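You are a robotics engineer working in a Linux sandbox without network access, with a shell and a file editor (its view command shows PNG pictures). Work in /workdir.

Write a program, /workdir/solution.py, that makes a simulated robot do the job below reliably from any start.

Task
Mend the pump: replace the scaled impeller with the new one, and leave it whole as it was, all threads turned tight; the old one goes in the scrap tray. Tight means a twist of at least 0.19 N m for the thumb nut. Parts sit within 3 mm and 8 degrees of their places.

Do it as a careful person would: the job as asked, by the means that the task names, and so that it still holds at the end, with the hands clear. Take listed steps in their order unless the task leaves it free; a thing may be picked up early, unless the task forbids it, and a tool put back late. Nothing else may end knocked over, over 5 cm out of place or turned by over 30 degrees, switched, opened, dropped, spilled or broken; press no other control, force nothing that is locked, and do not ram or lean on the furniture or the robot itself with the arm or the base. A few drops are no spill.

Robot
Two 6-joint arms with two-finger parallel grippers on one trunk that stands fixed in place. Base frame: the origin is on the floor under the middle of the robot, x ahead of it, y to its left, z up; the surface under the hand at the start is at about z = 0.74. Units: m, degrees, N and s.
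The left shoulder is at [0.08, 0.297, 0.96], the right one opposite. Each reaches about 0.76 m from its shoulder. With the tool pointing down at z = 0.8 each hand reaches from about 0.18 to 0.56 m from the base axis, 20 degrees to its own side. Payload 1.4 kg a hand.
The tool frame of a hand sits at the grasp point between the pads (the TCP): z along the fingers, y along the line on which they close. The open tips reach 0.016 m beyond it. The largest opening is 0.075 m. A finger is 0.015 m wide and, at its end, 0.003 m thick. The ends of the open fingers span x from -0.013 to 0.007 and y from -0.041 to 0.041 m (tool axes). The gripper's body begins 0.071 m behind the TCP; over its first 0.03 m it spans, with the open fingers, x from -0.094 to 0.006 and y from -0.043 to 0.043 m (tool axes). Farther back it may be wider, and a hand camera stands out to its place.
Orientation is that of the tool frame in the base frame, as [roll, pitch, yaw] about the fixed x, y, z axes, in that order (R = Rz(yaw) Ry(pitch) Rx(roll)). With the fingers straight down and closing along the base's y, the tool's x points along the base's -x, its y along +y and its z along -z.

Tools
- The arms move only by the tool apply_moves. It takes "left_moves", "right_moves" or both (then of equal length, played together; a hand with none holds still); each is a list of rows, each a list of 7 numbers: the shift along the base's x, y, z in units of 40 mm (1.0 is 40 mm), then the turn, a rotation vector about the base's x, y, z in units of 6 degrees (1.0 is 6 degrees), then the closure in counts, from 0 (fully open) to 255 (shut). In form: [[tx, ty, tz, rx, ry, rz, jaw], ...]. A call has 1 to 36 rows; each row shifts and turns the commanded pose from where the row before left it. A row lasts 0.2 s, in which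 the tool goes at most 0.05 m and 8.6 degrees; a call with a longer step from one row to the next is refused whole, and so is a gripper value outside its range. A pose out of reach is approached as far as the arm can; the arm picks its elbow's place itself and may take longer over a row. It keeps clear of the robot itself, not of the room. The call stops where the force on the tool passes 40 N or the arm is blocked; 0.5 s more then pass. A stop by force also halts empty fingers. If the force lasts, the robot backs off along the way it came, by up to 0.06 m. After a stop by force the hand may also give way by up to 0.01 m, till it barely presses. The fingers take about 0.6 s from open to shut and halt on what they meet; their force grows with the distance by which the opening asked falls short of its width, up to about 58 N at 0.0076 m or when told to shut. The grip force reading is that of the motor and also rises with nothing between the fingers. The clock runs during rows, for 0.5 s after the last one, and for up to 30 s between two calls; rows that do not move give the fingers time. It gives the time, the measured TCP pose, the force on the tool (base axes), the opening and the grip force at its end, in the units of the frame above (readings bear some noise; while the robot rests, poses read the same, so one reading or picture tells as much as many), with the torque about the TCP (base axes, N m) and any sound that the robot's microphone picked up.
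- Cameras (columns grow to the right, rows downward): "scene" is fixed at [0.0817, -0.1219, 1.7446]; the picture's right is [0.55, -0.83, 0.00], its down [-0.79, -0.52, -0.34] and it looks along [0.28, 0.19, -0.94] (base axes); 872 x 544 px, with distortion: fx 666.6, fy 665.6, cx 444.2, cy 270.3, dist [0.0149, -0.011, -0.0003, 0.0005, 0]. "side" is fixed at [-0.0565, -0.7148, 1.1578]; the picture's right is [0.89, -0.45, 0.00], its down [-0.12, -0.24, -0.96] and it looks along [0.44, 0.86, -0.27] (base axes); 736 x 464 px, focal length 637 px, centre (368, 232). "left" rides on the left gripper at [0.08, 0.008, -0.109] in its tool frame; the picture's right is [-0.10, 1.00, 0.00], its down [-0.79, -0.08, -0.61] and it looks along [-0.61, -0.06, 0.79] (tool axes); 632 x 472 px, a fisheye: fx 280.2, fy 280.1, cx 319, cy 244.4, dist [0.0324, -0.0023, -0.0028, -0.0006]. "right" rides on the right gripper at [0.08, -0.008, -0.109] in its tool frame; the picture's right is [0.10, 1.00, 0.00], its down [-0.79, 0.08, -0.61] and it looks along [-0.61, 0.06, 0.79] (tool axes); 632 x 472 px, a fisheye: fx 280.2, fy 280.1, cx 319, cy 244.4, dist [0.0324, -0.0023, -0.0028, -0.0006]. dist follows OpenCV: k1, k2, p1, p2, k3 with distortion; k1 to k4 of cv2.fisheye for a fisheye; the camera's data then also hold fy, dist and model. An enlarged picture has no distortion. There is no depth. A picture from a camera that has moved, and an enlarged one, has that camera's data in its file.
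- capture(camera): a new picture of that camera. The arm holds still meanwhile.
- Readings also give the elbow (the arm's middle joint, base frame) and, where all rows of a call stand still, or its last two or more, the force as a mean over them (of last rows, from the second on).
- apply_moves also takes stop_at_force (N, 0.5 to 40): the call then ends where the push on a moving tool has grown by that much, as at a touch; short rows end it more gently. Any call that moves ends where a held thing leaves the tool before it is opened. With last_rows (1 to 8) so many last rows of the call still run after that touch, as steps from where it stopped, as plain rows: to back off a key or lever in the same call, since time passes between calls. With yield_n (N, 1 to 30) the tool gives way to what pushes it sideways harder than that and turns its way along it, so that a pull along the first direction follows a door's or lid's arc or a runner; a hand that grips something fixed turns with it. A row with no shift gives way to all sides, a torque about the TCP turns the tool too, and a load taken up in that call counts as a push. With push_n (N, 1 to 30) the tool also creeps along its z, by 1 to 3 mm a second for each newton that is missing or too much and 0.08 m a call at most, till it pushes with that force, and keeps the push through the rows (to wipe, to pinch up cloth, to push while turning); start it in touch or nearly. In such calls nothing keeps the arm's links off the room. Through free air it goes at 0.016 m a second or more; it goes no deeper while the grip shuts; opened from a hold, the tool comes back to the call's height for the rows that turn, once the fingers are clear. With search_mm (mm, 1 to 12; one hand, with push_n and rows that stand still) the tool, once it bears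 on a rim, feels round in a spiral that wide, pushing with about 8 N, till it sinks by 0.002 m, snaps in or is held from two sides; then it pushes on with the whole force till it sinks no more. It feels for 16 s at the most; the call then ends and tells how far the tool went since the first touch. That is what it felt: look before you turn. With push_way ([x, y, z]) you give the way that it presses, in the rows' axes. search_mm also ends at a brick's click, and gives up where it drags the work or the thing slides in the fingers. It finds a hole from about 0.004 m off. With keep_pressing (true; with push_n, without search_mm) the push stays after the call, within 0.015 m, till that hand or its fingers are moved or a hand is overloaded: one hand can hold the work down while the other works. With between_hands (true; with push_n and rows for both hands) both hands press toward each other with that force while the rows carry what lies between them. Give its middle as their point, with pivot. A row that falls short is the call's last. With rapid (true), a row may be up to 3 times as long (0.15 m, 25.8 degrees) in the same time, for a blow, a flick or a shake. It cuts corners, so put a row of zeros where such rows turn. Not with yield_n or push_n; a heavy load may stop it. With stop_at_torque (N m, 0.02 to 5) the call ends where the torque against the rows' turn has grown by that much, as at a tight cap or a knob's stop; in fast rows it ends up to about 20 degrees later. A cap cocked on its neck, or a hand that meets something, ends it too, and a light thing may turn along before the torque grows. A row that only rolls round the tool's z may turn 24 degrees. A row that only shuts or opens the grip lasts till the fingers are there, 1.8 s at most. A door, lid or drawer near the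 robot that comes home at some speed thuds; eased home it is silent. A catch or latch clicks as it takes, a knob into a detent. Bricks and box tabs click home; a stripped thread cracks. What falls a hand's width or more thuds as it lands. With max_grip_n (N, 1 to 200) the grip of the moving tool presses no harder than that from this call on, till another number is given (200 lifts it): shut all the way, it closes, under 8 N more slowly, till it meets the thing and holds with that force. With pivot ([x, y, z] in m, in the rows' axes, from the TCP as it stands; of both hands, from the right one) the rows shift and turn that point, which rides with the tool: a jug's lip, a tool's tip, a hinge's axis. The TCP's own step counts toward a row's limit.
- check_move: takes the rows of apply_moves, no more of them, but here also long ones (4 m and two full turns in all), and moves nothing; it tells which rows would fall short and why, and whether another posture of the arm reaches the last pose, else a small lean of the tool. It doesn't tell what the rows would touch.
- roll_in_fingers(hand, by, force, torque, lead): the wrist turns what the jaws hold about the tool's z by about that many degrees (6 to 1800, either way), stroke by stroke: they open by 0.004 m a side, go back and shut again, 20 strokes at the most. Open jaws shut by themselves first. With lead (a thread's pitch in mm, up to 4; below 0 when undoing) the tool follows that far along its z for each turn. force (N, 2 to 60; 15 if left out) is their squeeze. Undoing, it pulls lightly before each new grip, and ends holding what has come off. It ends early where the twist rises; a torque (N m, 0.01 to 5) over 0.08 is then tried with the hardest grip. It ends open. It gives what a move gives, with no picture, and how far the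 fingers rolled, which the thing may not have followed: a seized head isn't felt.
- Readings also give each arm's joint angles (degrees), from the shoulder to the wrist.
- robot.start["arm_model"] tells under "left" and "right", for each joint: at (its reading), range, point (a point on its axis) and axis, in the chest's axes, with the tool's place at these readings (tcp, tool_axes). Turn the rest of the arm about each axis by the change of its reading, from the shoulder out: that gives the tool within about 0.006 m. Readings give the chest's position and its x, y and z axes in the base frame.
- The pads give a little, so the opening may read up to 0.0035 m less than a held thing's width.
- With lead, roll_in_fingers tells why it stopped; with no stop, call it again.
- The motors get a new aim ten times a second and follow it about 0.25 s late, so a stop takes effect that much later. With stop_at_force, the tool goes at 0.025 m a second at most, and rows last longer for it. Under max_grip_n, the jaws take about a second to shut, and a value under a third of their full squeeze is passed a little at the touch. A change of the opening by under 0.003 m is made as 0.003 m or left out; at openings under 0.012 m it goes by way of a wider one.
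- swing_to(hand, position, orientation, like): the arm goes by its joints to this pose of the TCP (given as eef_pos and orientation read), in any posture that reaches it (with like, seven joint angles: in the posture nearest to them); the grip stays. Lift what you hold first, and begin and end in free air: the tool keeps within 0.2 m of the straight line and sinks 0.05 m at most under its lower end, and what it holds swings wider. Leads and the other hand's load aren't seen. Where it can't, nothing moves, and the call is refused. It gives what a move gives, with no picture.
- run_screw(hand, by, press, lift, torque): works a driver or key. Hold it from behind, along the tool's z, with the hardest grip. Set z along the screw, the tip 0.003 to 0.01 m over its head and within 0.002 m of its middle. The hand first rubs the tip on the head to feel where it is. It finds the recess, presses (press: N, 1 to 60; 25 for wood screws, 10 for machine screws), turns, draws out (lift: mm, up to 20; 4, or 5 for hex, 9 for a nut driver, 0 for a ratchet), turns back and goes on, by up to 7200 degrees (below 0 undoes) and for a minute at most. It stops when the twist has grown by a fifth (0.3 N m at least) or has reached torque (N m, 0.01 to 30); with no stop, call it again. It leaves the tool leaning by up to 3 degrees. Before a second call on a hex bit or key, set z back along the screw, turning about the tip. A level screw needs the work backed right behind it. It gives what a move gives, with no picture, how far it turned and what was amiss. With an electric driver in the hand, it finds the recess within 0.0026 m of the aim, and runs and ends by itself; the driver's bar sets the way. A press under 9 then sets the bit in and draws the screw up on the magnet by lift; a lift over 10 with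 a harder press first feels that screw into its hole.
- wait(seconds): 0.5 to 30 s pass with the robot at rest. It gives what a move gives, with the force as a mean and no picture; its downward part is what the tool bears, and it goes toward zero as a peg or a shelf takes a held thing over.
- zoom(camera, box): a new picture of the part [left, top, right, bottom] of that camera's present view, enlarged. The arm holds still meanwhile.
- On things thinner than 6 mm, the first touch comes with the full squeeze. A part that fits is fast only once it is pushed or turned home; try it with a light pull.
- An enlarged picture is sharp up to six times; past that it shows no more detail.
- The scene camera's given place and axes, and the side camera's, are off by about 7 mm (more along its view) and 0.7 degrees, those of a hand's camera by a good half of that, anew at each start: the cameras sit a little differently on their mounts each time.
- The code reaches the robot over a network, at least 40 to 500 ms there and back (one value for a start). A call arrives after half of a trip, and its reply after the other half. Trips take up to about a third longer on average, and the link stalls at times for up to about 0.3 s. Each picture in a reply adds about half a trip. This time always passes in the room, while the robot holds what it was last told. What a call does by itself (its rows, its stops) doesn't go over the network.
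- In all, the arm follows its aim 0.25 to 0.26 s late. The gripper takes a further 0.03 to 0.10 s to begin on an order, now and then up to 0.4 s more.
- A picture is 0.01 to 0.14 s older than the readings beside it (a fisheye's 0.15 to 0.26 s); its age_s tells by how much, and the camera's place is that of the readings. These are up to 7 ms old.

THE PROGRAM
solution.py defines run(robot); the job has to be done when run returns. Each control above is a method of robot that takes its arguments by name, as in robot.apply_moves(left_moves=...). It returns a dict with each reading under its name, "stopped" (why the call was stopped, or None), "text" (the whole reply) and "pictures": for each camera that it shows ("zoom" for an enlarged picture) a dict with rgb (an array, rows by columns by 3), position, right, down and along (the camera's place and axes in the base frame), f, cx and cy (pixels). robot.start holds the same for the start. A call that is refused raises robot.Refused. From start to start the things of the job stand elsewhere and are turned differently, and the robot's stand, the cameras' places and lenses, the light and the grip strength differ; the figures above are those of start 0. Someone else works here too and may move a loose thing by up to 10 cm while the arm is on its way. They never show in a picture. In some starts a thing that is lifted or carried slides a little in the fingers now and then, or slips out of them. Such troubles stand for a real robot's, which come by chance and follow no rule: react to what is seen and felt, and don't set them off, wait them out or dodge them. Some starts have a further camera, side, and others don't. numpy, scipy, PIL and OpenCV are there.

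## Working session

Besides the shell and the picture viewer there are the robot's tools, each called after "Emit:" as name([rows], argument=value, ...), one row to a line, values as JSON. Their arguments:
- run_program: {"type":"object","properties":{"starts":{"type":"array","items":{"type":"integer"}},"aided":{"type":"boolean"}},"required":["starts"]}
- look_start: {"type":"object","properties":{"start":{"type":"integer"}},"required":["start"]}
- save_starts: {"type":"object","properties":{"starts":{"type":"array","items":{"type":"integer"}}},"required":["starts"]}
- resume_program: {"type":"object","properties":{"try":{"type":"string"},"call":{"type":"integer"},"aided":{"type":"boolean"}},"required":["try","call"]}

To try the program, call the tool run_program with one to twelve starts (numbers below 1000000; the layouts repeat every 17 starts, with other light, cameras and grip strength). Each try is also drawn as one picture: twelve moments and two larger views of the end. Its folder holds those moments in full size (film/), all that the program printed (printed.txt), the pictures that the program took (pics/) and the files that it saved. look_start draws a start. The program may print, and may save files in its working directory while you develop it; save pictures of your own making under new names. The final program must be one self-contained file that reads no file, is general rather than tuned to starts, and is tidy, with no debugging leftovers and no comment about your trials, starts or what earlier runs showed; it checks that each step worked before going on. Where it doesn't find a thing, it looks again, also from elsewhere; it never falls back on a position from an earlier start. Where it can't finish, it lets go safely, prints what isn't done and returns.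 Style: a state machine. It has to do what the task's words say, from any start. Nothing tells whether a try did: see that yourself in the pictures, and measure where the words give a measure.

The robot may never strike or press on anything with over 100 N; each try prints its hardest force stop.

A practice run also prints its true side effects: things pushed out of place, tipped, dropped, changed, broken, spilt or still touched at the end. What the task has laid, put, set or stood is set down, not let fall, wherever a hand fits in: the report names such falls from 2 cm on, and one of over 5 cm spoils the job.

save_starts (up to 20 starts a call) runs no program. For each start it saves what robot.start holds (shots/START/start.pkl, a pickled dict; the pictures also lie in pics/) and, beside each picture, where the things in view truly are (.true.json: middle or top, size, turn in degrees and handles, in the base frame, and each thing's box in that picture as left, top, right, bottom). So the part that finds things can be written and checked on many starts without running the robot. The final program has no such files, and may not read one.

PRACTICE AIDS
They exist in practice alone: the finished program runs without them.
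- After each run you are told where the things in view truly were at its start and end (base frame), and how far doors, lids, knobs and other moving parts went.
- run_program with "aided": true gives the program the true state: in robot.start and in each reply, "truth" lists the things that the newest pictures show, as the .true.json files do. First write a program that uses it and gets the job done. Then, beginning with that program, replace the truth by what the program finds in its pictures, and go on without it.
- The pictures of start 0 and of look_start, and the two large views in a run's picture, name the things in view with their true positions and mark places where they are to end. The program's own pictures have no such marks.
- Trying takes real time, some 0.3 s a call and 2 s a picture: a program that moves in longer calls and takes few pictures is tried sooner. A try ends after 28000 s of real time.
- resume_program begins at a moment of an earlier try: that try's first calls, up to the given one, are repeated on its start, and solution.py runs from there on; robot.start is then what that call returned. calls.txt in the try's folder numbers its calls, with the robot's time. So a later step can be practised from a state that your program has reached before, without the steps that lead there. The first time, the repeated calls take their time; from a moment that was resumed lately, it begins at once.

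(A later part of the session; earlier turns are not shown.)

```bash
cd /workdir; cat src/g_hand.py
```

```text
# ---------------------------------------------------------------- cameras and hands

BENCH_POINTS = grid((0.39, 0, BENCH_HEIGHT), (0.17, 0.4), 0.012)
PUMP_TOP = 142 * MM
HOVER = 45 * MM
RUNNING_GRIP, TIGHTENING_GRIP, FULL_GRIP = 25, 42, 200     # N
TIGHT_TWIST = 0.40      # N m as read, of which the wrist's friction makes up about 0.1


class Camera:
    """A camera of the robot. Its frame is given in the pump's frame."""

    def __init__(self, robot, name):
        self.robot, self.name = robot, name
        self.picture = robot.start["pictures"][name]
        self.frame = camera_pose(self.picture)
        self.bench = View(self.picture, self.frame).bench_colour(BENCH_POINTS)

    def view(self, picture):
        return View(picture, self.frame, self.bench)

    def overview(self):
        return self.view(self.robot.capture(camera=self.name)["pictures"][self.name])

    def look(self, centre, radius):
        box = View(self.picture, self.frame).box_round(centre, radius)
        return self.view(self.robot.zoom(camera=self.name, box=box)["pictures"]["zoom"])

    def body(self):
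        return []


class HandCamera(Camera):
    def __init__(self, hand):
        self.hand = hand
        super().__init__(hand.robot, hand.name)
        self.stated_mount = self.mount

    @property
    def frame(self):
        return self.hand.tool @ self.mount

    @frame.setter
    def frame(self, frame):
        self.mount = inverse(self.hand.chain.forward(self.hand.motors)[0]) @ frame

    def view(self, picture):
        """The arm may have crept on since its last reading; the picture's data tell where to."""
        hand = self.hand
        motors = solve(hand.chain.forward, camera_pose(picture) @ inverse(self.stated_mount), hand.motors)
        if motors is not None:
            hand.motors = motors
            hand.put_link(hand.link)
        return super().view(picture)

    def body(self):
        hand = self.hand
        return gripper(hand.tool, hand.width) + ([(hand.part.solids, hand.carried)] if hand.part else [])

    def find_mount(self):
        """Learns from the outline of the fingers, open and nearly shut, how the camera sits on the hand."""
        views, widths = [], []
        for width in (WIDEST, 22 * MM):
            self.hand.set_jaw(width)
            view = self.look(apply(self.hand.tool, (-0.008, 0, -0.002)), 50 * MM)
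            views.append(View(view.picture, self.mount, self.bench))
            widths.append(self.hand.width)
        fit = locate_fingers(views, widths)
        if fit.score > 0.6:
            self.mount = inverse(fit.frame) @ self.mount
        return fit.score > 0.6


class Hand(Arm):
    """An arm with its gripper and camera, and what they can do with a part."""

    def __init__(self, robot, name, world):
        super().__init__(robot, name)
        self.world, self.side = world, 1 if name == "left" else -1
        self.camera = HandCamera(self)
        self.part = self.hold = self.grip = None
        self.parked = self.calibrated = False
        self.drift = np.zeros(3)

    @property
    def carried(self):
        return self.tool @ self.hold

    # ------------------------------------------------------------ getting about

    def station(self, x, y, z, yaw, pitch):
        """A tool pose that is given in the base frame for the left hand, and mirrored for the right."""
        tip = np.array([x, self.side * y, BENCH_HEIGHT + z])
        return self.calibration.base @ hand_pose(tip, self.side * yaw * DEG, pitch * DEG)

    def raised(self, tool, hanging=0.0):
        """The pose, high enough to pass over the pump with a part that hangs so far below the fingertips."""
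        bench = apply(self.calibration.base, Z * BENCH_HEIGHT)[2]
        return shifted(tool, Z * max(0, bench + PUMP_TOP + 20 * MM + hanging - tip_of(tool)[2]))

    def ascent(self, here, top):
        """A path straight up. Where the arm's reach demands it, the hand turns to an easier pose on the way."""
        tip = tip_of(top)
        easy = difference(hand_pose(tip, self.bearing(tip), 40 * DEG), top)[3:]
        for share in (0, 0.25, 0.5, 0.75, 1):
            end = nudged(top @ pose(TIP), np.r_[0, 0, 0, share * easy]) @ pose(-TIP)
            if share == 1 or self.reach(end, self.aim) is not None:
                return self.route(between(here, end, 35 * MM))

    def go(self, tool, width=None):
        """Goes up, across and down to a pose."""
        here, hanging = self.tool, 5 * MM
        if self.part:
            hanging = tip_of(here)[2] - apply(self.carried, self.part.shape.corners)[:, 2].min()
        path = self.ascent(here, self.raised(here, hanging))
        over = self.raised(tool, hanging)
        arrival = self.reach(over)
        if arrival is None:
            raise Trouble("a pose is out of reach")
        path += self.crossing(path[-1], arrival)
        if norm(over[:3, 3] - tool[:3, 3]) > MM:
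            path += self.route(between(over, tool, 30 * MM), arrival)
        self.jaw, self.parked = self.jaw if width is None else jaw_for(width), False
        self.follow(path)

    def park(self):
        if not self.parked:
            self.go(self.station(0.25, 0.5, 0.24, 45, 10))
            self.parked = True

    def awkwardness(self, tool):
        """A quick lower bound of strain."""
        tip = tip_of(tool)
        return (((pitch_of(tool) - 15 * DEG) / (20 * DEG)) ** 2
                + (wrap(facing(tool) - self.bearing(tip)) / (70 * DEG)) ** 2
                + (max(0, norm((tip - self.shoulder)[:2]) - 0.44) / 0.07) ** 2)

    def strain(self, tool, part, grip, floor=MM):
        """How hard it is to bring the open fingers down to a pose; infinite where it cannot be done."""
        angles = self.reach(tool)
        over = None if angles is None else self.reach(self.raised(tool, grip.height), angles)
        if over is None:
            return np.inf
        fingers, body = apply(tool, finger_points(grip.opening)), apply(tool, BODY_POINTS)
        bodies = self.world.bodies([part])
        clear = min(min(gaps(bodies, fingers + Z * rise).min(), gaps(bodies, body + Z * rise).min() - 8 * MM)
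                    for rise in (0, 25 * MM, 50 * MM))
        if clear < MM or fingers[:, 2].min() < floor or body[:, 2].min() < 12 * MM:
            return np.inf
        points = np.vstack([fingers, body])
        clutter = (self.world.bench.look_up(self.world.bench.height, points) - points[:, 2]).max()
        return (self.awkwardness(tool) + (max(0, 45 * DEG - min(angles[2], over[2])) / (12 * DEG)) ** 2
                + (max(0, 8 * MM - clear) / (3 * MM)) ** 2 + max(0, clutter) / (4 * MM))

    def best_goal(self, part, grip, hold, goals, limit=np.inf):
        """Of (penalty, frame) goals for a part that is held so, the cheapest one under limit, and its cost."""
        best, reverse = None, inverse(hold)
        for bound, penalty, goal in sorted(((penalty + self.awkwardness(goal @ reverse), penalty, goal)
                                            for penalty, goal in goals), key=lambda option: option[0])[:40]:
            if bound >= limit:
                break
            cost = penalty + self.strain(goal @ reverse, part, grip, -6 * MM)
            if cost < limit:
                best, limit = goal, cost
        return best, limit

    # ------------------------------------------------------------ seeing

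    def try_sight(self):
        """Learns from a picture of the pump where the hand truly is."""
        solids, riders = self.world.landmark()
        doubt, play = self.calibration.doubt(self.angles)
        view = self.camera.look(Z * 80 * MM, 85 * MM + np.sqrt(np.trace(doubt[:3, :3])))
        for widening in (3, 15):
            fit = locate(view, solids, np.eye(4), widening * doubt, self.camera.body(), self.tool[:3, 3], riders)
            if fit.score > 0.65 and fit.points > 120:
                tool = inverse(fit.frame) @ self.tool
                miss = difference(tool, self.calibration.model(self.angles, self.slack)[0])
                self.put_link(self.link + PLAY * play @ np.linalg.solve(doubt, miss))
                self.calibration.learn(self.angles, self.slack, tool, fit.information)
                return True
        return False

    def sight(self):
        if not (self.try_sight() or self.try_sight()):
            raise Trouble(f"the {self.name} camera does not make out the pump")

    def calibrate(self):
        """Finds the camera's seat on the hand, and sights the pump from several sides."""
        for x, y, yaw in ((0.30, 0.14, -70), (0.30, 0.22, -50), (0.33, 0.05, -90)):
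            self.go(self.station(x, y, 0.17, yaw, 10))
            if self.camera.find_mount():
                break
        bearing, sightings = self.bearing(np.zeros(3)), 0
        for distance, yaw, height in ((70, -20, 200), (50, 40, 190), (40, -50, 180), (90, 0, 220), (60, 20, 230)):
            way = turn(Z * (bearing + self.side * yaw * DEG / 2)) @ X
            tool = hand_pose((Z * height - way * distance) * MM, bearing + self.side * yaw * DEG, 20 * DEG)
            if sightings < 3 and self.reach(tool) is not None:
                self.go(tool, 60 * MM)
                sightings += self.try_sight()
        if sightings < 2:
            raise Trouble(f"the {self.name} camera does not make out the pump")
        self.calibrated = True

    def spot(self, part):
        """Looks for a part where it is thought to be, and then all round there."""
        view = self.camera.look(part.middle, part.shape.radius + 18 * MM)
        others = self.world.bodies([part]) + self.camera.body()
        if part.mounted:
            spread = np.r_[1 * MM, 1 * MM, 2 * MM, 1 * DEG, 1 * DEG, 2 * DEG]
            guesses = [part.frame] + heights_on_seat(part)
        else:
            tilt = 0.7 * DEG if lean(part.frame) < 3 * DEG else 5 * DEG
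            spread, guesses = np.r_[4 * MM, 4 * MM, 2 * MM, tilt, tilt, 5 * DEG], [part.frame]
        fit = Fit(None)
        for guess in guesses:
            if fit.score < SURE:
                fit = max(fit, refine(view, part, guess, spread, others), key=MERIT)
        if fit.score < SURE and not (part.mounted and fit.score > FITS):
            fit = max(fit, identify(view, part, part.frame[:3, 3], 16 * MM, self.world, self.camera.body()), key=MERIT)
        if fit.score < FITS:
            part.frame = None
            raise Trouble(f"the {part.name} is not where it was")
        part.frame = part.last_seen = fit.frame

    def check_hold(self):
        """Measures how the part sits in the fingers."""
        part = self.part
        view = self.camera.look(apply(self.carried, Z * part.shape.height / 2), part.shape.radius + 18 * MM)
        fingers, spread = gripper(self.tool, self.width), np.repeat([1.5 * MM, 2 * DEG], 3)
        fit = refine(view, part, self.carried, spread, fingers)
        if fit.score < SURE:
            fit = max(fit, refine(view, part, self.carried, 5 * spread, fingers), key=MERIT)
        if fit.score < 0.6:
            raise Trouble(f"the {part.name} cannot be made out in the fingers")
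        self.hold = inverse(self.tool) @ fit.frame

    def is_bare(self, goal):
        """Whether the bench under a goal looks free. What is in the way goes into the bench's map."""
        radius = self.part.shape.radius + 10 * MM
        view = self.camera.look(goal[:3, 3], radius + 10 * MM)
        points = grid(goal[:3, 3] * (1, 1, 0), radius, 3 * MM)
        points = points[norm(points[:, :2] - goal[:2, 3]) < radius]
        bodies = self.camera.body() + self.world.bodies()
        hidden = [np.isfinite(cast(bodies, view.eye, unit(points + shift - view.eye))[0])
                  for shift in np.c_[around(4) * 6 * MM, np.zeros(4)]]
        pixels = view.project(points)
        taken = (~np.any(hidden, axis=0) & view.contains(pixels)
                 & (sample(view.share("white") + view.share("brass") + view.share("red"), pixels) > 0.6))
        if taken.sum() >= 8:
            self.world.bench.block(points[taken])
        return taken.sum() < 8

    # ------------------------------------------------------------ handling

    def holds(self, grip):
        return abs(self.width + 1.2 * MM - grip.width) < 3.5 * MM

    def take_hold(self, part, grip):
        """Notes that the shut fingers have the part, which they have centred between them."""
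        self.hold = inverse(self.tool) @ part.frame
        self.hold[1, 3] -= apply(self.hold, Z * grip.height)[1]
        self.part, self.grip, part.holder = part, grip, self

    def let_go(self):
        """Opens the fingers, notes where the part is left, and gives that part."""
        part = self.part
        part.frame = part.last_seen = self.carried
        self.part = part.holder = None
        self.set_jaw(self.grip.opening)
        return part

    def look_back(self, part):
        """Rises from a part and checks how it was left."""
        self.follow(self.ascent(self.tool, shifted(self.tool, Z * HOVER)))
        if part.mounted:
            self.sight()
        self.spot(part)

    def pick(self, part, grip, tool):
        """Closes the fingers on a part. Gives False if it lies otherwise than was planned for."""
        planned = part.frame
        self.go(shifted(tool, Z * HOVER), grip.opening)
        if part.mounted:
            self.sight()
        self.spot(part)
        change = difference(part.frame, planned)
        change[5] *= bool(grip.turn_by) or lean(planned) > 10 * DEG
        if norm(change[:3]) > 8 * MM or norm(change[3:]) > 12 * DEG:
            return False
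        tool = min(grip.tools(part.frame), key=lambda option: norm(difference(option, tool)[3:]))
        self.move(shifted(tool, Z * 12 * MM))
        for _ in range(3):
            self.move(tool)
            miss = tip_of(tool) - tip_of(self.tool)
            if norm(miss) < 2 * MM:
                break
        self.set_jaw(0, max_grip_n=FULL_GRIP)
        if not self.holds(grip):
            part.frame = None
            raise Trouble(f"the fingers did not close on the {part.name}")
        self.take_hold(part, grip)
        return True

    def carry(self, frame, free=True, step=25 * MM):
        self.move(frame @ inverse(self.hold), free, step)

    def set_down(self, goal):
        """Lowers the part until it stops following the arm, and lets go."""
        self.carry(shifted(goal, Z * 8 * MM))
        for depth in (3 * MM, 6 * MM, 9 * MM):
            self.carry(shifted(goal, -Z * depth), free=False, step=5 * MM)
            if self.carried[2, 3] > goal[2, 3] - depth + 2 * MM:
                break
        self.look_back(self.let_go())

    def pull_off(self):
        """Draws the part off its shaft with a straight and growing pull."""
        start = tip_of(self.tool)[2]
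        for force in range(10, 38, 3):
            self.send([self.aim + self.bias + self.lead_for(force, 0.9)] * 2)
            if tip_of(self.tool)[2] > start + 27 * MM:
                self.aim = self.angles.copy()
                return
        self.send([self.aim + self.bias])
        raise Trouble("the impeller does not come off its shaft")

    def press(self, goal, force):
        """Pushes the part straight down toward its goal, and eases off again."""
        self.aim = self.route([goal @ inverse(self.hold)])[0]
        shares = [0.2, 0.4, 0.6, 0.7, 0.8, 0.9, 1, 1, 1, 0.7, 0.4, 0.1, 0]
        self.send([self.aim + self.bias + self.lead_for(-force * share, 0.4) for share in shares])
        self.way = np.zeros(6)

    def insert(self, goal):
        """Lowers the part onto its stud or shaft. A try that lands on the end of it is made anew."""
        part = self.part
        mouth = shifted(goal, Z * (part.entry - goal[2, 3]))
        offsets = np.c_[np.vstack([np.zeros((2, 2)), around(5) * 1.3 * MM]), np.zeros(7)]
        for offset in offsets:
            self.carry(shifted(mouth, Z * 18 * MM))
            self.carry(shifted(mouth, Z * 6 * MM + offset))
            self.sight()
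            self.check_hold()
            if abs(self.carried[2, 3] - part.entry - 6 * MM) > 4 * MM or lean(self.carried) > 3 * DEG:
                continue
            lever = STUD_Y * MM if part is self.world.housing else 5 * MM * bool(part.shape.period)
            lowering = self.align(self.hold[:3, 3], mouth[:3, 3] + offset, facing(mouth @ inverse(self.hold)), lever)
            self.send([self.ordered + np.eye(6)[1] * (lowering + 1.1 * DEG)])
            self.aim = self.angles.copy()
            if self.carried[2, 3] < part.entry - 2 * MM:
                return
        raise Trouble(f"the {part.name} does not go on")

    # ------------------------------------------------------------ thumb nuts

    def sweep(self, nut, pitch):
        """The widest range of yaws through which the hand can turn a nut."""
        grip, bearing = nut.shape.grips[0], self.bearing(nut.seat[:3, 3])
        ends = []
        for way in (-1, 1):
            angles, end = None, bearing
            for yaw in bearing + way * np.arange(0, 86, 8.5) * DEG:
                angles = self.reach(grip.tool(nut.frame, yaw, pitch), angles)
                if angles is None or angles[2] < 22 * DEG:
                    break
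                end = yaw
            ends.append(end)
        return ends

    def on_nut(self, nut, yaw, pitch, rise=0.0):
        """The tool's pose for turning a nut."""
        return nut.shape.grips[0].tool(pose(np.r_[nut.seat[:2, 3], nut.frame[2, 3] + rise]), yaw, pitch)

    def arc(self, nut, pitch, end, step, rise=0.0):
        """Orders that swing the hand about a nut's stud to the yaw end."""
        start = facing(self.tool)
        count = int(abs(end - start) / step) + 1
        return self.orders_for(self.route([
            shifted(self.on_nut(nut, start + share * (end - start), pitch, rise * share), self.drift)
            for share in np.arange(1, count + 1) / count]))

    def swing(self, nut, pitch, yaw):
        """Opens the fingers and swings them round a nut. What they miss it by is allowed for from then on."""
        self.jaw = jaw_for(nut.shape.grips[0].opening)
        self.send([self.ordered] + self.arc(nut, pitch, yaw, 20 * DEG), rapid=True)
        target = self.on_nut(nut, yaw, pitch)
        miss = tip_of(target) - tip_of(self.tool)
        self.drift = np.clip(self.drift + 0.6 * miss, -6 * MM, 6 * MM)
        if norm(miss) > 3 * MM:
            self.move(shifted(target, self.drift), free=False)

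    def stroke(self, nut, pitch, first, last, squeeze, push=0.0):
        """Swings to the yaw first, grips the nut and turns it to the yaw last."""
        self.swing(nut, pitch, first)
        rise = np.clip(nut.frame[2, 3] + (last - first) / (2 * np.pi) * THREAD_PITCH,
                       nut.seat[2, 3], NUT_ON_THREAD) - nut.frame[2, 3]
        orders = [order + self.lead_for(-push) for order in self.arc(nut, pitch, last, 17 * DEG, rise)]
        self.jaw = jaw_for(0)
        self.send([self.ordered] + orders, rapid=True, max_grip_n=squeeze)
        if not self.holds(nut.shape.grips[0]):
            nut.frame = None
            raise Trouble("the fingers did not close on the thumb nut")
        nut.frame = shifted(nut.frame, Z * rise)

    def approach_nut(self, nut, pitch, yaw):
        self.go(self.on_nut(nut, yaw, pitch, 25 * MM), nut.shape.grips[0].opening)
        self.sight()
        self.spot(nut)
        if not nut.mounted:
            raise Trouble("the thumb nut is not on its stud")
        self.move(self.on_nut(nut, yaw, pitch))
        self.drift = np.zeros(3)

    def unscrew(self, nut, pitch, low, high):
        """Turns a nut up its thread until a light pull takes it along."""
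        self.approach_nut(nut, pitch, (low + high) / 2)
        for count in range(1, int(12 * 2 * np.pi / (high - low))):
            self.stroke(nut, pitch, low, high, FULL_GRIP)
            if nut.frame[2, 3] > NUT_ON_THREAD - 1.5 * MM:
                self.take_hold(nut, nut.shape.grips[0])
                start = self.tool
                self.move(shifted(start, Z * 12 * MM), free=False, step=6 * MM)
                if self.tool[2, 3] > start[2, 3] + 7 * MM:
                    return
                self.part = nut.holder = None
            if count % 5 == 0:
                self.spot(nut)
        raise Trouble("the thumb nut does not come off")

    def screw_down(self, nut, pitch, low, high):
        """Turns a nut down until the fingers slip on it at a twist that is well over tight."""
        self.approach_nut(nut, pitch, (low + high) / 2)
        squeeze, near_seat = RUNNING_GRIP, 0
        for count in range(1, int(12 * 2 * np.pi / (high - low))):
            near_seat += nut.seated
            if nut.seated:
                squeeze = TIGHTENING_GRIP + 5 * max(0, near_seat - 5)
            self.stroke(nut, pitch, high, low, squeeze, 3 * (nut.frame[2, 3] > NUT_ON_THREAD - 1.2 * MM))
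            twist = self.twist
            if twist > 0.23 or count % 5 == 0:
                self.spot(nut)
            if twist > TIGHT_TWIST and nut.seated:
                break
        self.swing(nut, pitch, (low + high) / 2)
        self.look_back(nut)
        return twist > TIGHT_TWIST and nut.seated
```

```bash
cd /workdir; cat src/f_world.py src/d_finding.py src/b_models.py
```

```text
# ---------------------------------------------------------------- what is known of the bench

BENCH_HEIGHT = 0.74
FITS, SURE = 0.7, 0.82      # the share of a model's edges that a picture must show
NUT_ON_THREAD = 122.2 * MM  # the highest that a nut sits on its stud
THREAD_PITCH = 1.0 * MM


class Grip:
    """A place on a part's axis where the fingers take it, given in millimetres."""

    def __init__(self, height, width, depth, opening, turn_by=0.0):
        self.height, self.width, self.depth, self.opening = np.array([height, width, depth, opening]) * MM
        self.turn_by = turn_by

    def tool(self, frame, yaw, pitch):
        return hand_pose(apply(frame, Z * self.height), yaw, pitch) @ pose(Z * self.depth)

    def tools(self, frame):
        """The tool poses that take a part which lies so. The fingers close level and across its axis."""
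        if lean(frame) < 10 * DEG or lean(frame) > 170 * DEG:
            yaws = heading(frame) + self.turn_by + np.arange(0, 360, 90 if self.turn_by else 15) * DEG
        else:
            yaws = np.arctan2(frame[1, 2], frame[0, 2]) + np.array([0, np.pi])
        pitches = np.arange(5, 46, 5) if lean(frame) < 10 * DEG else np.arange(-40, 56, 5)
        return [self.tool(frame, yaw, pitch) for yaw in yaws for pitch in pitches * DEG]


class Shape:
    """A kind of part. It looks the same after a turn by period; a round one has period 0."""

    def __init__(self, solids, period, balance=0.0, grips=()):
        self.solids, self.period, self.grips = solids, period, grips
        self.corners = np.vstack([solid.corners for solid in solids])
        self.radius, self.height = norm(self.corners[:, :2]).max(), self.corners[:, 2].max()
        self.balance = Z * balance * MM
        self.rests = resting_poses(solids, self.balance, period)[:13] if grips else [np.eye(4)]

    def turns(self, rest, tolerance):
        """A resting pose in so many yaws that the outline is never off by more than tolerance."""
        return turns_of(rest, self.period if abs(rest[2, 2]) > 0.99 else 2 * np.pi, 2 * tolerance / self.radius)


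NUT = Shape(nut(), 0, 9.3, [Grip(10.3, 25.9, 4.8, 38)])
HOUSING = Shape(housing(), 2 * np.pi, 25, [Grip(50, 30, 9, 44)])
IMPELLER_GRIPS = [Grip(20, 17, 3.5, 30, 45 * DEG)]
OLD_IMPELLER = Shape(impeller("brown"), 90 * DEG, 8, IMPELLER_GRIPS)
NEW_IMPELLER = Shape(impeller("white"), 90 * DEG, 8, IMPELLER_GRIPS)


class Part:
    """A thing that can move. Its frame is None while its whereabouts are not known.

    It meets its stud or shaft with its underside at the height entry, and is at home on seat.
    """

    def __init__(self, name, shape, seat=None, entry=0.0, parking=(0, 0), fitted=False):
        self.name, self.shape, self.solids = name, shape, shape.solids
        self.seat = None if seat is None else pose(np.multiply(seat, MM))
        self.entry, self.parking = entry * MM, np.r_[parking, 0] * MM
        self.frame = self.seat if fitted else None
        self.last_seen = self.frame
        self.holder = None

    @property
    def middle(self):
        return apply(self.frame, Z * self.shape.height / 2)

    def is_on(self, frame):
        """Whether the part would be on its stud or shaft if it lay so."""
        offset = difference(frame, self.seat)
        return (norm(offset[:2]) < 4 * MM and -5 * MM < offset[2] and frame[2, 3] < self.entry + 2 * MM
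                and lean(frame) < 10 * DEG and (not self.shape.period or abs(self.yaw_miss(frame)) < 10 * DEG))

    def yaw_miss(self, frame):
        return wrap(heading(frame), self.shape.period)

    @property
    def mounted(self):
        return self.frame is not None and self.seat is not None and not self.holder and self.is_on(self.frame)

    @property
    def seated(self):
        return self.mounted and self.frame[2, 3] < self.seat[2, 3] + 1.5 * MM


class BenchMap:
    """Where the bench is bare, and how high the things on it that are not known may be."""

    STEP, HALF = 5 * MM, np.array([0.40, 0.60])

    def __init__(self, view, bodies):
        places = grid((0, 0, 0), self.HALF, self.STEP)
        self.corner = places[0]
        size = tuple(self.cells(places[-1]) + 1)
        pixels = view.project(places)
        wood = (sample(view.share("wood") + view.share("brown"), pixels) > 0.5).reshape(size)
        known = np.isfinite(cast(bodies, view.eye, unit(places - view.eye))[0]).reshape(size)
        bare = wood & ~known & view.contains(pixels).reshape(size)
        known = cv2.dilate(known.astype(np.uint8), np.ones((5, 5), np.uint8)) > 0
        strange = cv2.morphologyEx((~wood & ~known).astype(np.uint8), cv2.MORPH_CLOSE, np.ones((7, 7), np.uint8))
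        self.room = cv2.distanceTransform(bare.astype(np.uint8), cv2.DIST_L2, 5) * self.STEP
        self.height = np.minimum(cv2.distanceTransform(strange, cv2.DIST_L2, 5) * self.STEP * 2.5, 0.3)

    def cells(self, points):
        return np.round((points - self.corner)[..., :2] / self.STEP).astype(int)

    def look_up(self, layer, points):
        return layer[tuple(np.clip(self.cells(points), 0, np.array(layer.shape) - 1).T)]

    def block(self, points):
        """Notes that these points are not bare."""
        places = grid((0, 0, 0), self.HALF, self.STEP)
        self.room = np.minimum(self.room, cKDTree(points).query(places)[0].reshape(self.room.shape))


class World:
    """The pump's parts, the tray and the bench, in the pump's frame."""

    def __init__(self):
        self.nuts = [Part("thumb nut", NUT, (0, STUD_Y * side, DECK + POST), STUD_TOP, (-120, 115 * side), True)
                     for side in (1, -1)]
        self.housing = Part("housing", HOUSING, (0, 0, DECK), STUD_TOP, (-180, 0), True)
        self.old = Part("scaled impeller", OLD_IMPELLER, (0, 0, SEAT), SHAFT_TOP, (-130, 50), True)
        self.new = Part("new impeller", NEW_IMPELLER, (0, 0, SEAT), SHAFT_TOP, (-130, -50))
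        self.tray = Part("scrap tray", Shape(TRAY, 90 * DEG))
        self.parts = [self.tray, self.housing, *self.nuts, self.old, self.new]
        self.bench = None

    def bodies(self, without=()):
        return [(STAND, np.eye(4))] + self.loose_bodies(without)

    def loose_bodies(self, without=()):
        return [(part.solids, part.frame) for part in self.parts
                if part.frame is not None and not part.holder and part not in without]

    def landmark(self):
        """The solids that stand fast, and the bodies that may hide them."""
        if self.housing.seated:
            return COVERED_STAND, self.loose_bodies([self.housing])
        return STAND, self.loose_bodies()

    def surface(self, places, part):
        """The places, raised onto the highest thing that stands there."""
        above = 100 * Z
        rays = unit(places * (1, 1, 0) - above)
        depth = cast([(STAND[:3], np.eye(4))] + self.loose_bodies([part]), above, rays)[0]
        return np.c_[places[:, :2], np.maximum(above[2] + depth * rays[:, 2], 0)]

    def spots(self, part, count=5):
        """Bare places on the bench that are far enough from everything, the handiest first."""
        places = grid(part.parking, (0.15, 0.30), 15 * MM)
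        room = self.bench.look_up(self.bench.room, places) - part.shape.radius
        distance = np.minimum(*(gaps(self.bodies([part]), places + Z * z) for z in (2 * MM, 20 * MM)))
        crowding = np.maximum(0, 20 * MM - room) + np.maximum(0, 50 * MM + part.shape.radius - distance)
        cost = norm(places - part.parking) + 8 * crowding
        order = [k for k in np.argsort(cost) if room[k] > 5 * MM and distance[k] > part.shape.radius + 15 * MM]
        return [frame[:3, 3] for frame in apart([pose(places[k]) for k in order[:200]], 40 * MM)[:count]]

    @property
    def scrapped(self):
        if self.old.frame is None or self.tray.frame is None or self.old.holder:
            return False
        inside = apply(inverse(self.tray.frame), self.old.middle)
        return np.abs(inside[:2]).max() < 36 * MM and inside[2] < 30 * MM


def identify(view, part, centre, radius, world, hidden_by=(), rests=None):
    """The best fit of a part that lies about centre, in any of the given resting poses."""
    others = world.bodies([part]) + list(hidden_by)
    step = max(2 * MM, radius / 16)
    places = world.surface(grid(centre, radius, step), part)
    spread = np.r_[4 * MM, 4 * MM, 2 * MM, 4 * DEG, 4 * DEG, 10 * DEG]
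    best = Fit(None)
    if part.seat is not None and norm((centre - part.seat[:3, 3])[:2]) < radius + 10 * MM:
        best = max((refine(view, part, guess, spread / 3, others) for guess in heights_on_seat(part)), key=MERIT)
    for rest in rests or part.shape.rests:
        if best.score > SURE:
            break
        poses = part.shape.turns(rest, step + 0.08 * part.shape.radius)
        guesses = search(view, part.solids, poses, places - rest[:3, 3] * (1, 1, 0), step, others)[:3]
        best = max([best] + [refine(view, part, guess, spread, others) for guess in guesses], key=MERIT)
    return best


def heights_on_seat(part):
    return [shifted(part.seat, Z * rise) for rise in np.arange(0, part.entry - part.seat[2, 3], 3 * MM)[:5]]


def refine(view, part, guess, spread, others):
    """Fits a part near a guess. A fit that rests on few edges counts for less."""
    pivot = apply(guess, Z * part.shape.height / 2)
    fit = locate(view, part.solids, guess, spread, others, pivot)
    if part.shape.period == 90 * DEG and fit.score > 0.35:
        turned = best_turn(view, part.solids, fit.frame, others, part.shape.period)
        fit = max(fit, locate(view, part.solids, turned, spread, others, pivot, close=True), key=MERIT)
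    in_full = model_edges(view, part.solids, fit.frame, (), 1).trust.sum()
    share = min(1, fit.points / max(0.45 * in_full, 15))
    fit.score, fit.merit = fit.score * share, fit.merit * share
    return fit

# ---------------------------------------------------------------- finding things

def resting_poses(solids, balance, period):
    """The ways in which a part can lie on a level surface, the upright one first."""
    corners = np.vstack([solid.corners for solid in solids])
    planes = ConvexHull(corners).equations
    poses, downs = [np.eye(4)], [-Z]
    for plane in planes[np.argsort(-(planes[:, :3] @ balance + planes[:, 3]))]:
        down = plane[:3]
        foot = balance - down * (down @ balance + plane[3])
        bearing = wrap(np.arctan2(down[1], down[0]), max(period, 1e-6))
        alike = np.r_[np.hypot(*down[:2]) * np.array([np.cos(bearing), np.sin(bearing)]), down[2]]
        if (planes[:, :3] @ foot + planes[:, 3]).max() < 0.05 * MM and norm(alike - downs).min() > 0.3:
            axis = np.cross(down, -Z)
            axes = turn(np.arccos(-down[2]) * (unit(axis) if norm(axis) > 1e-6 else X))
            poses.append(pose(-axes @ foot, axes))
            downs.append(alike)
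    return poses


def search(view, solids, poses, places, step, others=(), count=1):
    """Tries a model in each pose on each place. Gives the best guesses, the very best first.

    With a count over one, each pose gives that many guesses, on places well apart.
    """
    places = places[view.contains(view.project(places))]
    if not len(places):
        return []
    centre = np.median(places, axis=0)
    maps = edge_maps(view, 0.6 * step * view.pixels_per_metre(centre))
    found = []
    for rest in poses:
        frame, shifts = shifted(rest, centre), places - centre
        template = Template(view, maps, solids, frame, others, 12 + len(solids) // 3)
        merit = np.concatenate([template.merit(lambda points: points + some[:, None])
                                for some in np.array_split(shifts, len(shifts) // 2000 + 1)])
        for _ in range(count):
            best = merit.argmax()
            found.append((merit[best], shifted(frame, shifts[best])))
            merit[norm(shifts - shifts[best]) < 25 * MM] = -np.inf
    return [frame for merit, frame in sorted(found, key=lambda guess: -guess[0]) if np.isfinite(merit)]


def apart(frames, distance):
    """The frames without those that lie near an earlier one."""
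    kept = []
    for frame in frames:
        if all(norm(frame[:3, 3] - other[:3, 3]) > distance for other in kept):
            kept.append(frame)
    return kept


def turns_of(rest, period, step):
    return [upright((0, 0, 0), yaw) @ rest
            for yaw in np.linspace(0, period, max(1, round(period / step)), endpoint=False)]


def best_turn(view, solids, frame, others, period):
    """The frame, turned about its own axis to where its edges suit the picture best."""
    def contrast(candidate):
        edges = model_edges(view, solids, candidate, others, 6)
        return edges.contrast(edges.points)

    yaws = np.arange(-period / 2, period / 2, 3 * DEG)
    return max((frame @ upright((0, 0, 0), yaw) for yaw in yaws), key=contrast)

# ---------------------------------------------------------------- the pump and its parts
# All places are in the pump's frame: its origin is on the bench under the shaft, z is up,
# the outlet points along -x. A part's origin is the middle of its underside.

STUD_Y = 54.0
STUD_TOP = 126.0
DECK = 80.0
POST = 36.1
SEAT = 87.0
SHAFT_TOP = 104.0
TRAY_FLOOR = 4.0

STAND = [
    slab((0, 0), (54.8, 84.8), (0, 11.9), "wood", 0.3, spacing=5),
    slab((-47.9, 0), (4.5, 24.9), (11.9, 12.1), "brass"),
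    slab((0, 0), (35.9, 70.0), (74.8, 79.7), "black", corner=16),
    slab((0, 0), (30, 66), (12, 75), "", 0),
    slab((0, 0), (37, 33), (20, 66), "", 0),
    *[rod((43.9 * a, 73.9 * b, 11.9), 0.3, 4, "white", count=12) for a in (-1, 1) for b in (-1, 1)],
    *[rod((0, STUD_Y * side, DECK), 45.3, 2.87, "steel", count=24) for side in (-1, 1)],
    rod((0, 0, 81.4), 2.8, 24.9, "red", count=60),
    rod((0, 0, DECK), 7, 22.5, "black", 0),
    slab((0, 0), (3.5, 3.5), (SEAT, 102.5), "steel", spacing=1.5),
    slab((0, 0), (2.5, 2.5), (103.9, SHAFT_TOP), "steel", spacing=1.5),
]
TRAY = [
    slab((0, 0), (46, 46), (0, TRAY_FLOOR), "red", 0, corner=7),
    slab((0, 0), (49.2, 49.2), (1.4, 1.5), "red", corner=10, spacing=4, kind=Rim),
    slab((0, 0), (50, 50), (24.7, 24.8), "red", corner=10, spacing=4, kind=Rim),
    slab((0, 0), (47.4, 47.4), (24.7, 24.8), "red", 0.5, corner=7.4, spacing=4, kind=Rim),
    *[slab((48.2 * side, 0), (0.8, 44), (1.5, 24.7), "red", 0) for side in (-1, 1)],
    *[slab((0, 48.2 * side), (44, 0.8), (1.5, 24.7), "red", 0) for side in (-1, 1)],
]


def housing(z=0.0):
    return [
        rod((0, 0, z), 36.0, 29.55, "white", count=60),
        rod((0, 0, z + 36.0), 26.0, 15.0, "white"),
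        rod((0, 0, z + 62.0), 0.1, 11.35, ""),
        rod((-57, 0, z + 20.0), 37, 10.55, "white", axis=0),
        rod((-57.1, 0, z + 20.0), 0.1, 7.3, "", axis=0, count=20),
        slab((0, 0), (1.9, 50), (z, z + 33.5), "white", 0.3),
        *[rod((0, STUD_Y * side, z), POST, 9.0, "white") for side in (-1, 1)],
        *[rod((0, STUD_Y * side, z + POST), 0.1, 3.42, "", 2.0, count=16) for side in (-1, 1)],
    ]


def nut(y=0.0, z=0.0):
    return [
        rod((0, y, z), 4.7, 6, "brass", 0.5),
        rod((0, y, z + 4.7), 9.7, 12.95, "brass", 0.6, count=48, rims=[0]),
        rod((0, y, z + 14.4), 0.9, 12.15, "brass", count=60),
        rod((0, y, z + 15.3), 0.1, 3.38, "", 1.5, count=20),
    ]


def impeller(colour):
    return [
        rod((0, 0, 0), 1.9, 21.55, colour, count=60),
        rod((0, 0, 1.9), 20.8, 8.53, colour),
        rod((0, 0, 24.1), 0.1, 7.1, colour, 0.5),
        slab((0, 0), (21.2, 1.1), (1.9, 13.2), colour, spacing=1.5),
        slab((0, 0), (1.1, 21.2), (1.9, 13.2), colour, spacing=1.5),
    ]


COVERED_STAND = STAND + housing(DECK)
WHOLE_PUMP = COVERED_STAND + nut(STUD_Y, DECK + POST) + nut(-STUD_Y, DECK + POST)


# ---------------------------------------------------------------- the gripper, in tool axes

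TIP = np.array([0.3, 0, 16]) * MM
WIDEST = 75 * MM
FINGER_SECTIONS = [
    # z, far x, inner y, outer y at the near edge
    (15.6, -5.9, 0.0, 2.8), (-5, -23.1, 0.25, 6.5), (-22, -39.4, 1.55, 12.0), (-58, -85.0, 2.5, 24.0)]
FINGER_EDGES = [
    # the two ends, the number of points, and whether the edge shows from inside or outside
    ((-5.67, 0, 16), (-23.11, 0.23, -5), 14, "inner"),
    ((-23.11, 0.23, -5), (-39.43, 1.55, -22), 10, "inner"),
    ((-4.17, 0, 16), (4.5, 0, 16), 6, "inner"),
    ((6.3, 3.27, 13), (6.3, 6.99, -8), 16, "outer"),
    ((6.3, 11.19, -20), (6.3, 20.4, -42), 14, "outer"),
    ((6.3, 0.2, 15.21), (6.3, 1.2, 15.21), 5, "end"),
]
GRIPPER_BODY = [slab((-44, 0), (50, 52), (-101, -60), "black", 0)]
BODY_POINTS = np.vstack([
    grid((-44, 0, -71), (50, 50), 12.5), grid((-44, 0, -120), (50, 50), 25), grid((-44, 0, -190), (50, 50), 25),
    grid((82, 0, -104), (16, 24), 8), grid((90, 0, -130), (16, 24), 8)]) * MM


def finger_solids(side):
    rings = [[(x, side * y, z) for x in (6.3, far) for y in (inner, outer)]
             for z, far, inner, outer in FINGER_SECTIONS]
    return [Solid(np.array(a + b) * MM, "finger", 0) for a, b in zip(rings, rings[1:])]


FINGERS = {side: finger_solids(side) for side in (-1, 1)}


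def gripper(tool, width):
    """The gripper as (solids, pose) pairs."""
    return [(GRIPPER_BODY, tool)] + [
        (FINGERS[side], tool @ pose(Y * side * width / 2)) for side in (-1, 1)]


def finger_points(width):
    """Points all over the ends of both fingers."""
    sections, heights = np.array(FINGER_SECTIONS[::-1]), np.arange(16.0, -59, -4)
    far, inner, outer = (np.interp(heights, sections[:, 0], sections[:, k]) for k in (1, 2, 3))
    finger = np.vstack([np.c_[6.3 + share * (far - 6.3), y, heights]
                        for share in np.linspace(0, 1, 4) for y in (inner, outer)]) * MM + Y * width / 2
    return np.vstack([finger, finger * (1, -1, 1)])


def finger_outline(width, eye):
    """Points and directions of the finger edges that stand out against the background."""
    points, directions = [], []
    for side in (-1, 1):
        aside = width / 2 - side * eye[1]
        for start, end, count, kind in FINGER_EDGES:
            if (kind == "inner" and aside < 8 * MM) or (kind == "outer" and aside > 40 * MM):
                continue
            line = np.linspace(start, end, 2 * count + 1)[1::2] * MM + Y * width / 2
            points.append(line * (1, side, 1))
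            directions.append(np.tile(unit(np.subtract(end, start) * (1, side, 1)), (count, 1)))
    return np.vstack(points), np.vstack(directions)
```

```bash
cd /workdir; cat src/e_arm.py
```

```text
# ---------------------------------------------------------------- the arms

JOINTS = [0, 1, 3, 4, 5, 6]
FINGERS_DOWN = np.diag([-1.0, 1.0, -1.0])
LINK_MASSES = np.array([1.4, 1.0, 0.45, 0.4, 0.7])
FRICTION = np.array([0.40, 0.70, 0.35, 0.25, 0.50, 0.50]) * DEG    # how far a joint trails its order
STIFFNESS = np.array([80.0, 80.0, 80.0, 10.0, 10.0, 10.0])         # N m per radian
PLAY = 0.15 * DEG                                                  # backlash of the first joint
STRAIGHT_ELBOW = 14 * DEG
BENT_ARM = np.array([45, 75, 55, 90]) * DEG

# What the readings get wrong: the base's pose, the joints' zeros, their sag per N m,
# the tool's pose, and the true size of the first joint's backlash.
ERROR_MEAN = np.r_[np.zeros(12), np.array([0, 0.02, 0.05, 0.25, 0.35, 0]) * DEG, np.zeros(7)]
ERROR_SPREAD = np.r_[
    np.array([15, 15, 4]) * MM, np.array([0.5, 0.5, 1.0]) * DEG,
    np.array([0.6, 0.8, 0.8, 3.0, 1.5, 3.0]) * DEG,
    np.array([0.01, 0.03, 0.08, 0.15, 0.2, 0.01]) * DEG,
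    np.full(3, 0.5 * MM), np.full(3, 0.25 * DEG), 0.05 * DEG]
ERROR_LEFT_OVER = np.r_[np.full(3, 0.4 * MM), np.full(3, 0.1 * DEG)]


def hand_pose(tip, yaw, pitch):
    """The tool's pose with its fingertips at tip, leaning back by pitch and facing along yaw."""
    axes = turn(Z * yaw) @ turn(-Y * pitch) @ FINGERS_DOWN
    return pose(tip - axes @ TIP, axes)


def tip_of(tool):
    return apply(tool, TIP)


def facing(tool):
    return np.arctan2(-tool[0, 1], tool[1, 1])


def pitch_of(tool):
    return np.arctan2(-tool[2, 0], -tool[2, 2])


def between(start, end, step=25 * MM, angle=6.5 * DEG):
    """Evenly spaced tool poses that take the fingertips straight from start to end."""
    change = difference(end @ pose(TIP), start @ pose(TIP))
    count = int(max(1, np.ceil(norm(change[:3]) / step), np.ceil(norm(change[3:]) / angle)))
    return [nudged(start @ pose(TIP), change * k / count) @ pose(-TIP) for k in range(1, count + 1)]


def read_pose(reply, hand):
    axes = Rotation.from_euler("xyz", reply[f"{hand}_orientation"], degrees=True).as_matrix()
    return pose(reply[f"{hand}_eef_pos"], axes)


def solve(forward, target, angles):
    """Joint angles near the given ones for which forward gives the target, or None."""
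    for _ in range(30):
        tool, jacobian = forward(angles)
        miss = difference(target, tool)
        if np.abs(miss).max() < 2e-5:
            return angles
        step = np.linalg.solve(jacobian.T @ jacobian + 1e-6 * np.eye(6), jacobian.T @ miss)
        angles = angles + step * min(1, 0.4 / np.abs(step).max())
    return None


class Chain:
    """An arm's geometry as the robot states it, in the base frame."""

    def __init__(self, start, hand):
        model = start["arm_model"][hand]
        chest = pose(start["chest position"], np.transpose(start["chest axes"]))
        self.zero = np.radians(model["at"])[JOINTS]
        self.limits = np.radians(model["range"])[JOINTS]
        self.limits[2, 0] = STRAIGHT_ELBOW
        self.points = apply(chest, model["point"])[JOINTS]
        self.axes = unit(np.array(model["axis"])[JOINTS]) @ chest[:3, :3].T
        self.tool = chest @ pose(model["tcp"], Rotation.from_matrix(np.transpose(model["tool_axes"])).as_matrix())

    def joints(self, angles):
        """The tool's pose, and a point on each joint's axis and that axis."""
        axes, origin = np.eye(3), np.zeros(3)
        points, directions = np.empty((6, 3)), np.empty((6, 3))
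        for k in range(6):
            points[k], directions[k] = axes @ self.points[k] + origin, axes @ self.axes[k]
            axes = axes @ turn(self.axes[k] * (angles[k] - self.zero[k]))
            origin = points[k] - axes @ self.points[k]
        return pose(origin, axes) @ self.tool, points, directions

    def forward(self, angles):
        tool, points, directions = self.joints(angles)
        return tool, np.vstack([np.cross(directions, tool[:3, 3] - points).T, directions.T])

    def weight_torques(self, angles):
        tool, points, directions = self.joints(angles)
        centres = np.array([points[1:3].mean(axis=0), points[2:4].mean(axis=0), points[3], points[4],
                            apply(tool, (-0.045, 0, -0.11))])
        carried = np.triu(np.ones((6, 5)), -1) * LINK_MASSES
        levers = carried @ centres - carried.sum(axis=1)[:, None] * points
        return (directions * np.cross(levers, -9.81 * Z)).sum(axis=1)

    def room(self, angles):
        """How far the nearest joint is from its end."""
        return min((angles - self.limits[:, 0]).min(), (self.limits[:, 1] - angles).min())


class Calibration:
    """Where the tool truly is in the pump's frame, learnt from the hand camera's sightings."""

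    def __init__(self, chain):
        self.chain, self.base = chain, np.eye(4)
        self.errors, self.covariance = ERROR_MEAN.copy(), np.diag(ERROR_SPREAD ** 2)
        self.sightings = []
        self.latest = None

    def model(self, angles, slack=0.0):
        """The tool's pose, its Jacobian, and its slopes with respect to the errors."""
        errors, torques = self.errors, self.chain.weight_torques(angles)
        true = angles + errors[6:12] + errors[12:18] * torques + np.eye(6)[0] * errors[24] * slack
        tool, jacobian = self.chain.forward(true)
        base = nudged(np.eye(4), errors[:6]) @ self.base
        tool = base @ tool @ nudged(np.eye(4), errors[18:24])
        jacobian = np.kron(np.eye(2), base[:3, :3]) @ jacobian
        by_base = np.eye(6)
        by_base[:3, 3:] = np.cross(np.eye(3), tool[:3, 3]).T
        slopes = np.hstack([by_base, jacobian, jacobian * torques,
                            np.kron(np.eye(2), tool[:3, :3]), jacobian[:, :1] * slack])
        return tool, jacobian, slopes

    def forward(self, angles, slack=0.0):
        """The model, corrected near the latest sighting by what that one left unexplained."""
        tool, jacobian, _ = self.model(angles, slack)
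        if self.latest is not None:
            seen_at, left_over = self.latest
            tool = nudged(tool, left_over * np.exp(-0.5 * (norm(angles - seen_at) / (15 * DEG)) ** 2))
        return tool, jacobian

    def doubt(self, angles):
        """The covariance of the tool's pose, and the tool's motion when the first link takes up its backlash."""
        _, jacobian, slopes = self.model(angles)
        play = jacobian[:, 0] * PLAY
        return slopes @ self.covariance @ slopes.T + np.diag((2 * ERROR_LEFT_OVER) ** 2) + np.outer(play, play), play

    def learn(self, angles, slack, tool, information):
        play = self.doubt(angles)[1] / 2
        noise = np.linalg.inv(information + np.eye(6)) + np.diag(ERROR_LEFT_OVER ** 2) + np.outer(play, play)
        fresh = [s for s in self.sightings if norm(s[0] - angles) > 2 * DEG]
        self.sightings = fresh[-39:] + [(angles, slack, tool, np.linalg.inv(noise))]
        for _ in range(3):
            normal = np.diag(1 / ERROR_SPREAD ** 2)
            pull = normal @ (ERROR_MEAN - self.errors)
            for seen_at, seen_slack, seen, weight in self.sightings:
                expected, _, slopes = self.model(seen_at, seen_slack)
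                miss = difference(seen, expected)
                weight = weight / (1 + miss @ weight @ miss / 60) if len(self.sightings) > 3 else weight
                normal, pull = normal + slopes.T @ weight @ slopes, pull + slopes.T @ weight @ miss
            self.errors = self.errors + np.linalg.solve(normal, pull)
        self.covariance = np.linalg.inv(normal)
        trusted = np.linalg.solve(information + np.diag(1 / (2 * ERROR_LEFT_OVER) ** 2), information)
        self.latest = angles, trusted @ difference(tool, self.model(angles, slack)[0])


class Trouble(Exception):
    """A step did not go as planned."""


class Arm:
    """Moves one arm in the pump's frame, allowing for its friction and its false readings."""

    def __init__(self, robot, name):
        start = robot.start
        self.robot, self.name = robot, name
        self.chain = Chain(start, name)
        self.calibration = Calibration(self.chain)
        self.link = np.radians(start[f"{name}_joint angles"][0])
        self.read(start)
        self.rest()
        self.bias, self.jaw = np.zeros(6), 0.0

    def read(self, reply):
        """Takes the joint angles from a reply, made finer by the pose that it gives."""
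        self.reply, self.width = reply, reply[f"{self.name}_width"]
        coarse = np.radians(reply[f"{self.name}_joint angles"])[JOINTS]
        tool, jacobian = self.chain.forward(coarse)
        weighted = jacobian.T / np.repeat([0.06 * MM, 0.04 * DEG], 3) ** 2
        self.motors = coarse + np.linalg.solve(weighted @ jacobian + np.eye(6) / (0.04 * DEG) ** 2,
                                               weighted @ difference(read_pose(reply, self.name), tool))
        self.put_link(self.link)

    def put_link(self, angle):
        """Notes where the first link stands within its joint's backlash."""
        self.link = np.clip(angle, self.motors[0] - PLAY, self.motors[0] + PLAY)
        self.slack = (self.link - self.motors[0]) / PLAY
        self.angles = np.r_[self.link, self.motors[1:]]

    def rest(self):
        """Notes that the robot's order is the pose that it reads, as it is after a stop."""
        self.order = read_pose(self.reply, self.name)
        self.ordered, self.aim, self.way = self.motors.copy(), self.angles.copy(), np.zeros(6)

    @property
    def tool(self):
        return self.calibration.forward(self.angles, self.slack)[0]

    @property
    def twist(self):
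        return self.reply[f"{self.name}_wrist_torque"][2]

    @property
    def shoulder(self):
        return apply(self.calibration.base, self.chain.points[0])

    def bearing(self, point):
        """The direction from the shoulder to a point."""
        return np.arctan2(*(point - self.shoulder)[1::-1])

    def reach(self, tool, near=None):
        """Joint angles for a tool pose, or None if it is out of reach."""
        if near is None:
            bearing = self.bearing(tip_of(tool))
            near = np.r_[heading(self.calibration.base) - bearing, BENT_ARM, wrap(facing(tool) - bearing)]
        angles = solve(self.calibration.forward, tool, near)
        return angles if angles is not None and self.chain.room(angles) > 2 * DEG else None

    def route(self, tools, start=None):
        angles, path = self.aim if start is None else start, []
        for tool in tools:
            angles = self.reach(tool, angles)
            if angles is None:
                raise Trouble("a pose is out of reach")
            path.append(angles)
        return path

    def crossing(self, start, end):
        """A path between two postures on which the fingertips go straight."""
        first, last = (tip_of(self.calibration.forward(angles)[0]) for angles in (start, end))
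        count = int(max(norm(last - first) / (40 * MM), np.abs(end - start).max() / (8 * DEG))) + 1
        path = []
        for share in np.arange(1, count + 1) / count:
            angles = start + share * (end - start)
            tool = self.calibration.forward(angles)[0]
            straight = self.reach(shifted(tool, first + share * (last - first) - tip_of(tool)), angles)
            path.append(angles if straight is None else straight)
        return path

    def send(self, orders, jaws=None, **options):
        """Plays joint orders as rows of tool steps."""
        rows = []
        for angles, jaw in zip(orders, jaws or [self.jaw] * len(orders)):
            end = self.chain.forward(angles)[0]
            step = difference(end, self.order)
            size = max(norm(step[:3]) / 0.048, norm(step[3:]) / (8.4 * DEG))
            count = int(size / (3 if options.get("rapid") else 1)) + 1
            rows += [[*map(float, step / count / np.repeat([0.04, 6 * DEG], 3)), float(jaw)]] * count
            self.order, self.ordered, self.jaw = end, angles, jaw
        for first in range(0, len(rows), 36):
            self.read(self.robot.apply_moves(**{f"{self.name}_moves": rows[first:first + 36]}, **options))
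            if self.reply["stopped"]:
                self.rest()
                raise Trouble(self.reply["stopped"])

    def orders_for(self, path):
        """Orders that lead each joint along the path, ahead of it by its friction."""
        orders = []
        for angles in path:
            moves = np.abs(angles - self.aim) > 0.04 * DEG
            self.way = np.where(moves, np.sign(angles - self.aim), self.way)
            self.aim = np.where(moves, angles, self.aim)
            self.link = self.aim[0] if moves[0] else self.link
            orders.append(self.aim + self.bias + self.way * FRICTION)
        return orders

    def follow(self, path, free=True):
        """Passes through postures. In free air, what is left over teaches the joints' bias."""
        start = self.angles
        self.send(self.orders_for(path))
        if free:
            self.bias = self.bias + 0.5 * (np.abs(self.angles - start) > 1 * DEG) * (self.aim - self.angles)

    def move(self, tool, free=True, step=25 * MM):
        self.follow(self.route(between(self.tool, tool, step)), free)

    def lead_for(self, force, guided=0.0):
        """How far the joints' orders must lead for the fingertips to bear upward with this force.

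        guided is the share of the soft arm's sideways swerve that is left to a shaft or stud to hold back.
        """
        tool, jacobian = self.calibration.forward(self.aim)
        slopes = jacobian[:3] + np.cross(jacobian[3:].T, tip_of(tool) - tool[:3, 3]).T
        straight = np.linalg.solve(slopes / STIFFNESS @ slopes.T, Z)
        return slopes.T @ (guided * straight / straight[2] + (1 - guided) * Z) * force / STIFFNESS

    def align(self, point, place, yaw, lever=0.0, within=0.3 * MM):
        """Turns the wrist until lowering the shoulder joint will bring a point of the tool to its place.

        The tool's yaw counts as an error at the given lever. Gives the shoulder joint's share.
        """
        for _ in range(12):
            tool, jacobian = self.calibration.forward(self.angles, self.slack)
            now = apply(tool, point)
            slopes = np.vstack([jacobian[:3] + np.cross(jacobian[3:].T, now - tool[:3, 3]).T, jacobian[5]])
            yaw_miss = wrap(yaw - facing(tool))
            used = [1, 3, 4, 5] if abs(yaw_miss) * lever > 1.5 * within else [1, 3, 4]
            left = np.zeros(6)
            left[used] = np.linalg.solve(slopes[:len(used), used], np.r_[place - now, yaw_miss][:len(used)])
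            misses = np.abs(left) * np.r_[0, 0, 0, norm(slopes[:3, 3:5].T), lever]
            moves, way = misses > within, np.sign(left)
            if norm(misses) < 1.3 * within or not moves.any():
                break
            step = left + way * np.where(way == self.way, 0, 1.3 * FRICTION)
            self.way, self.aim = np.where(moves, way, self.way), np.where(moves, self.angles + left, self.aim)
            self.send([self.ordered + moves * step])
        return left[1]

    def set_jaw(self, width, **options):
        self.send([self.ordered], [jaw_for(width)], **options)


def jaw_for(width):
    return float(np.clip(255 * (1 - width / WIDEST), 0, 255))
```

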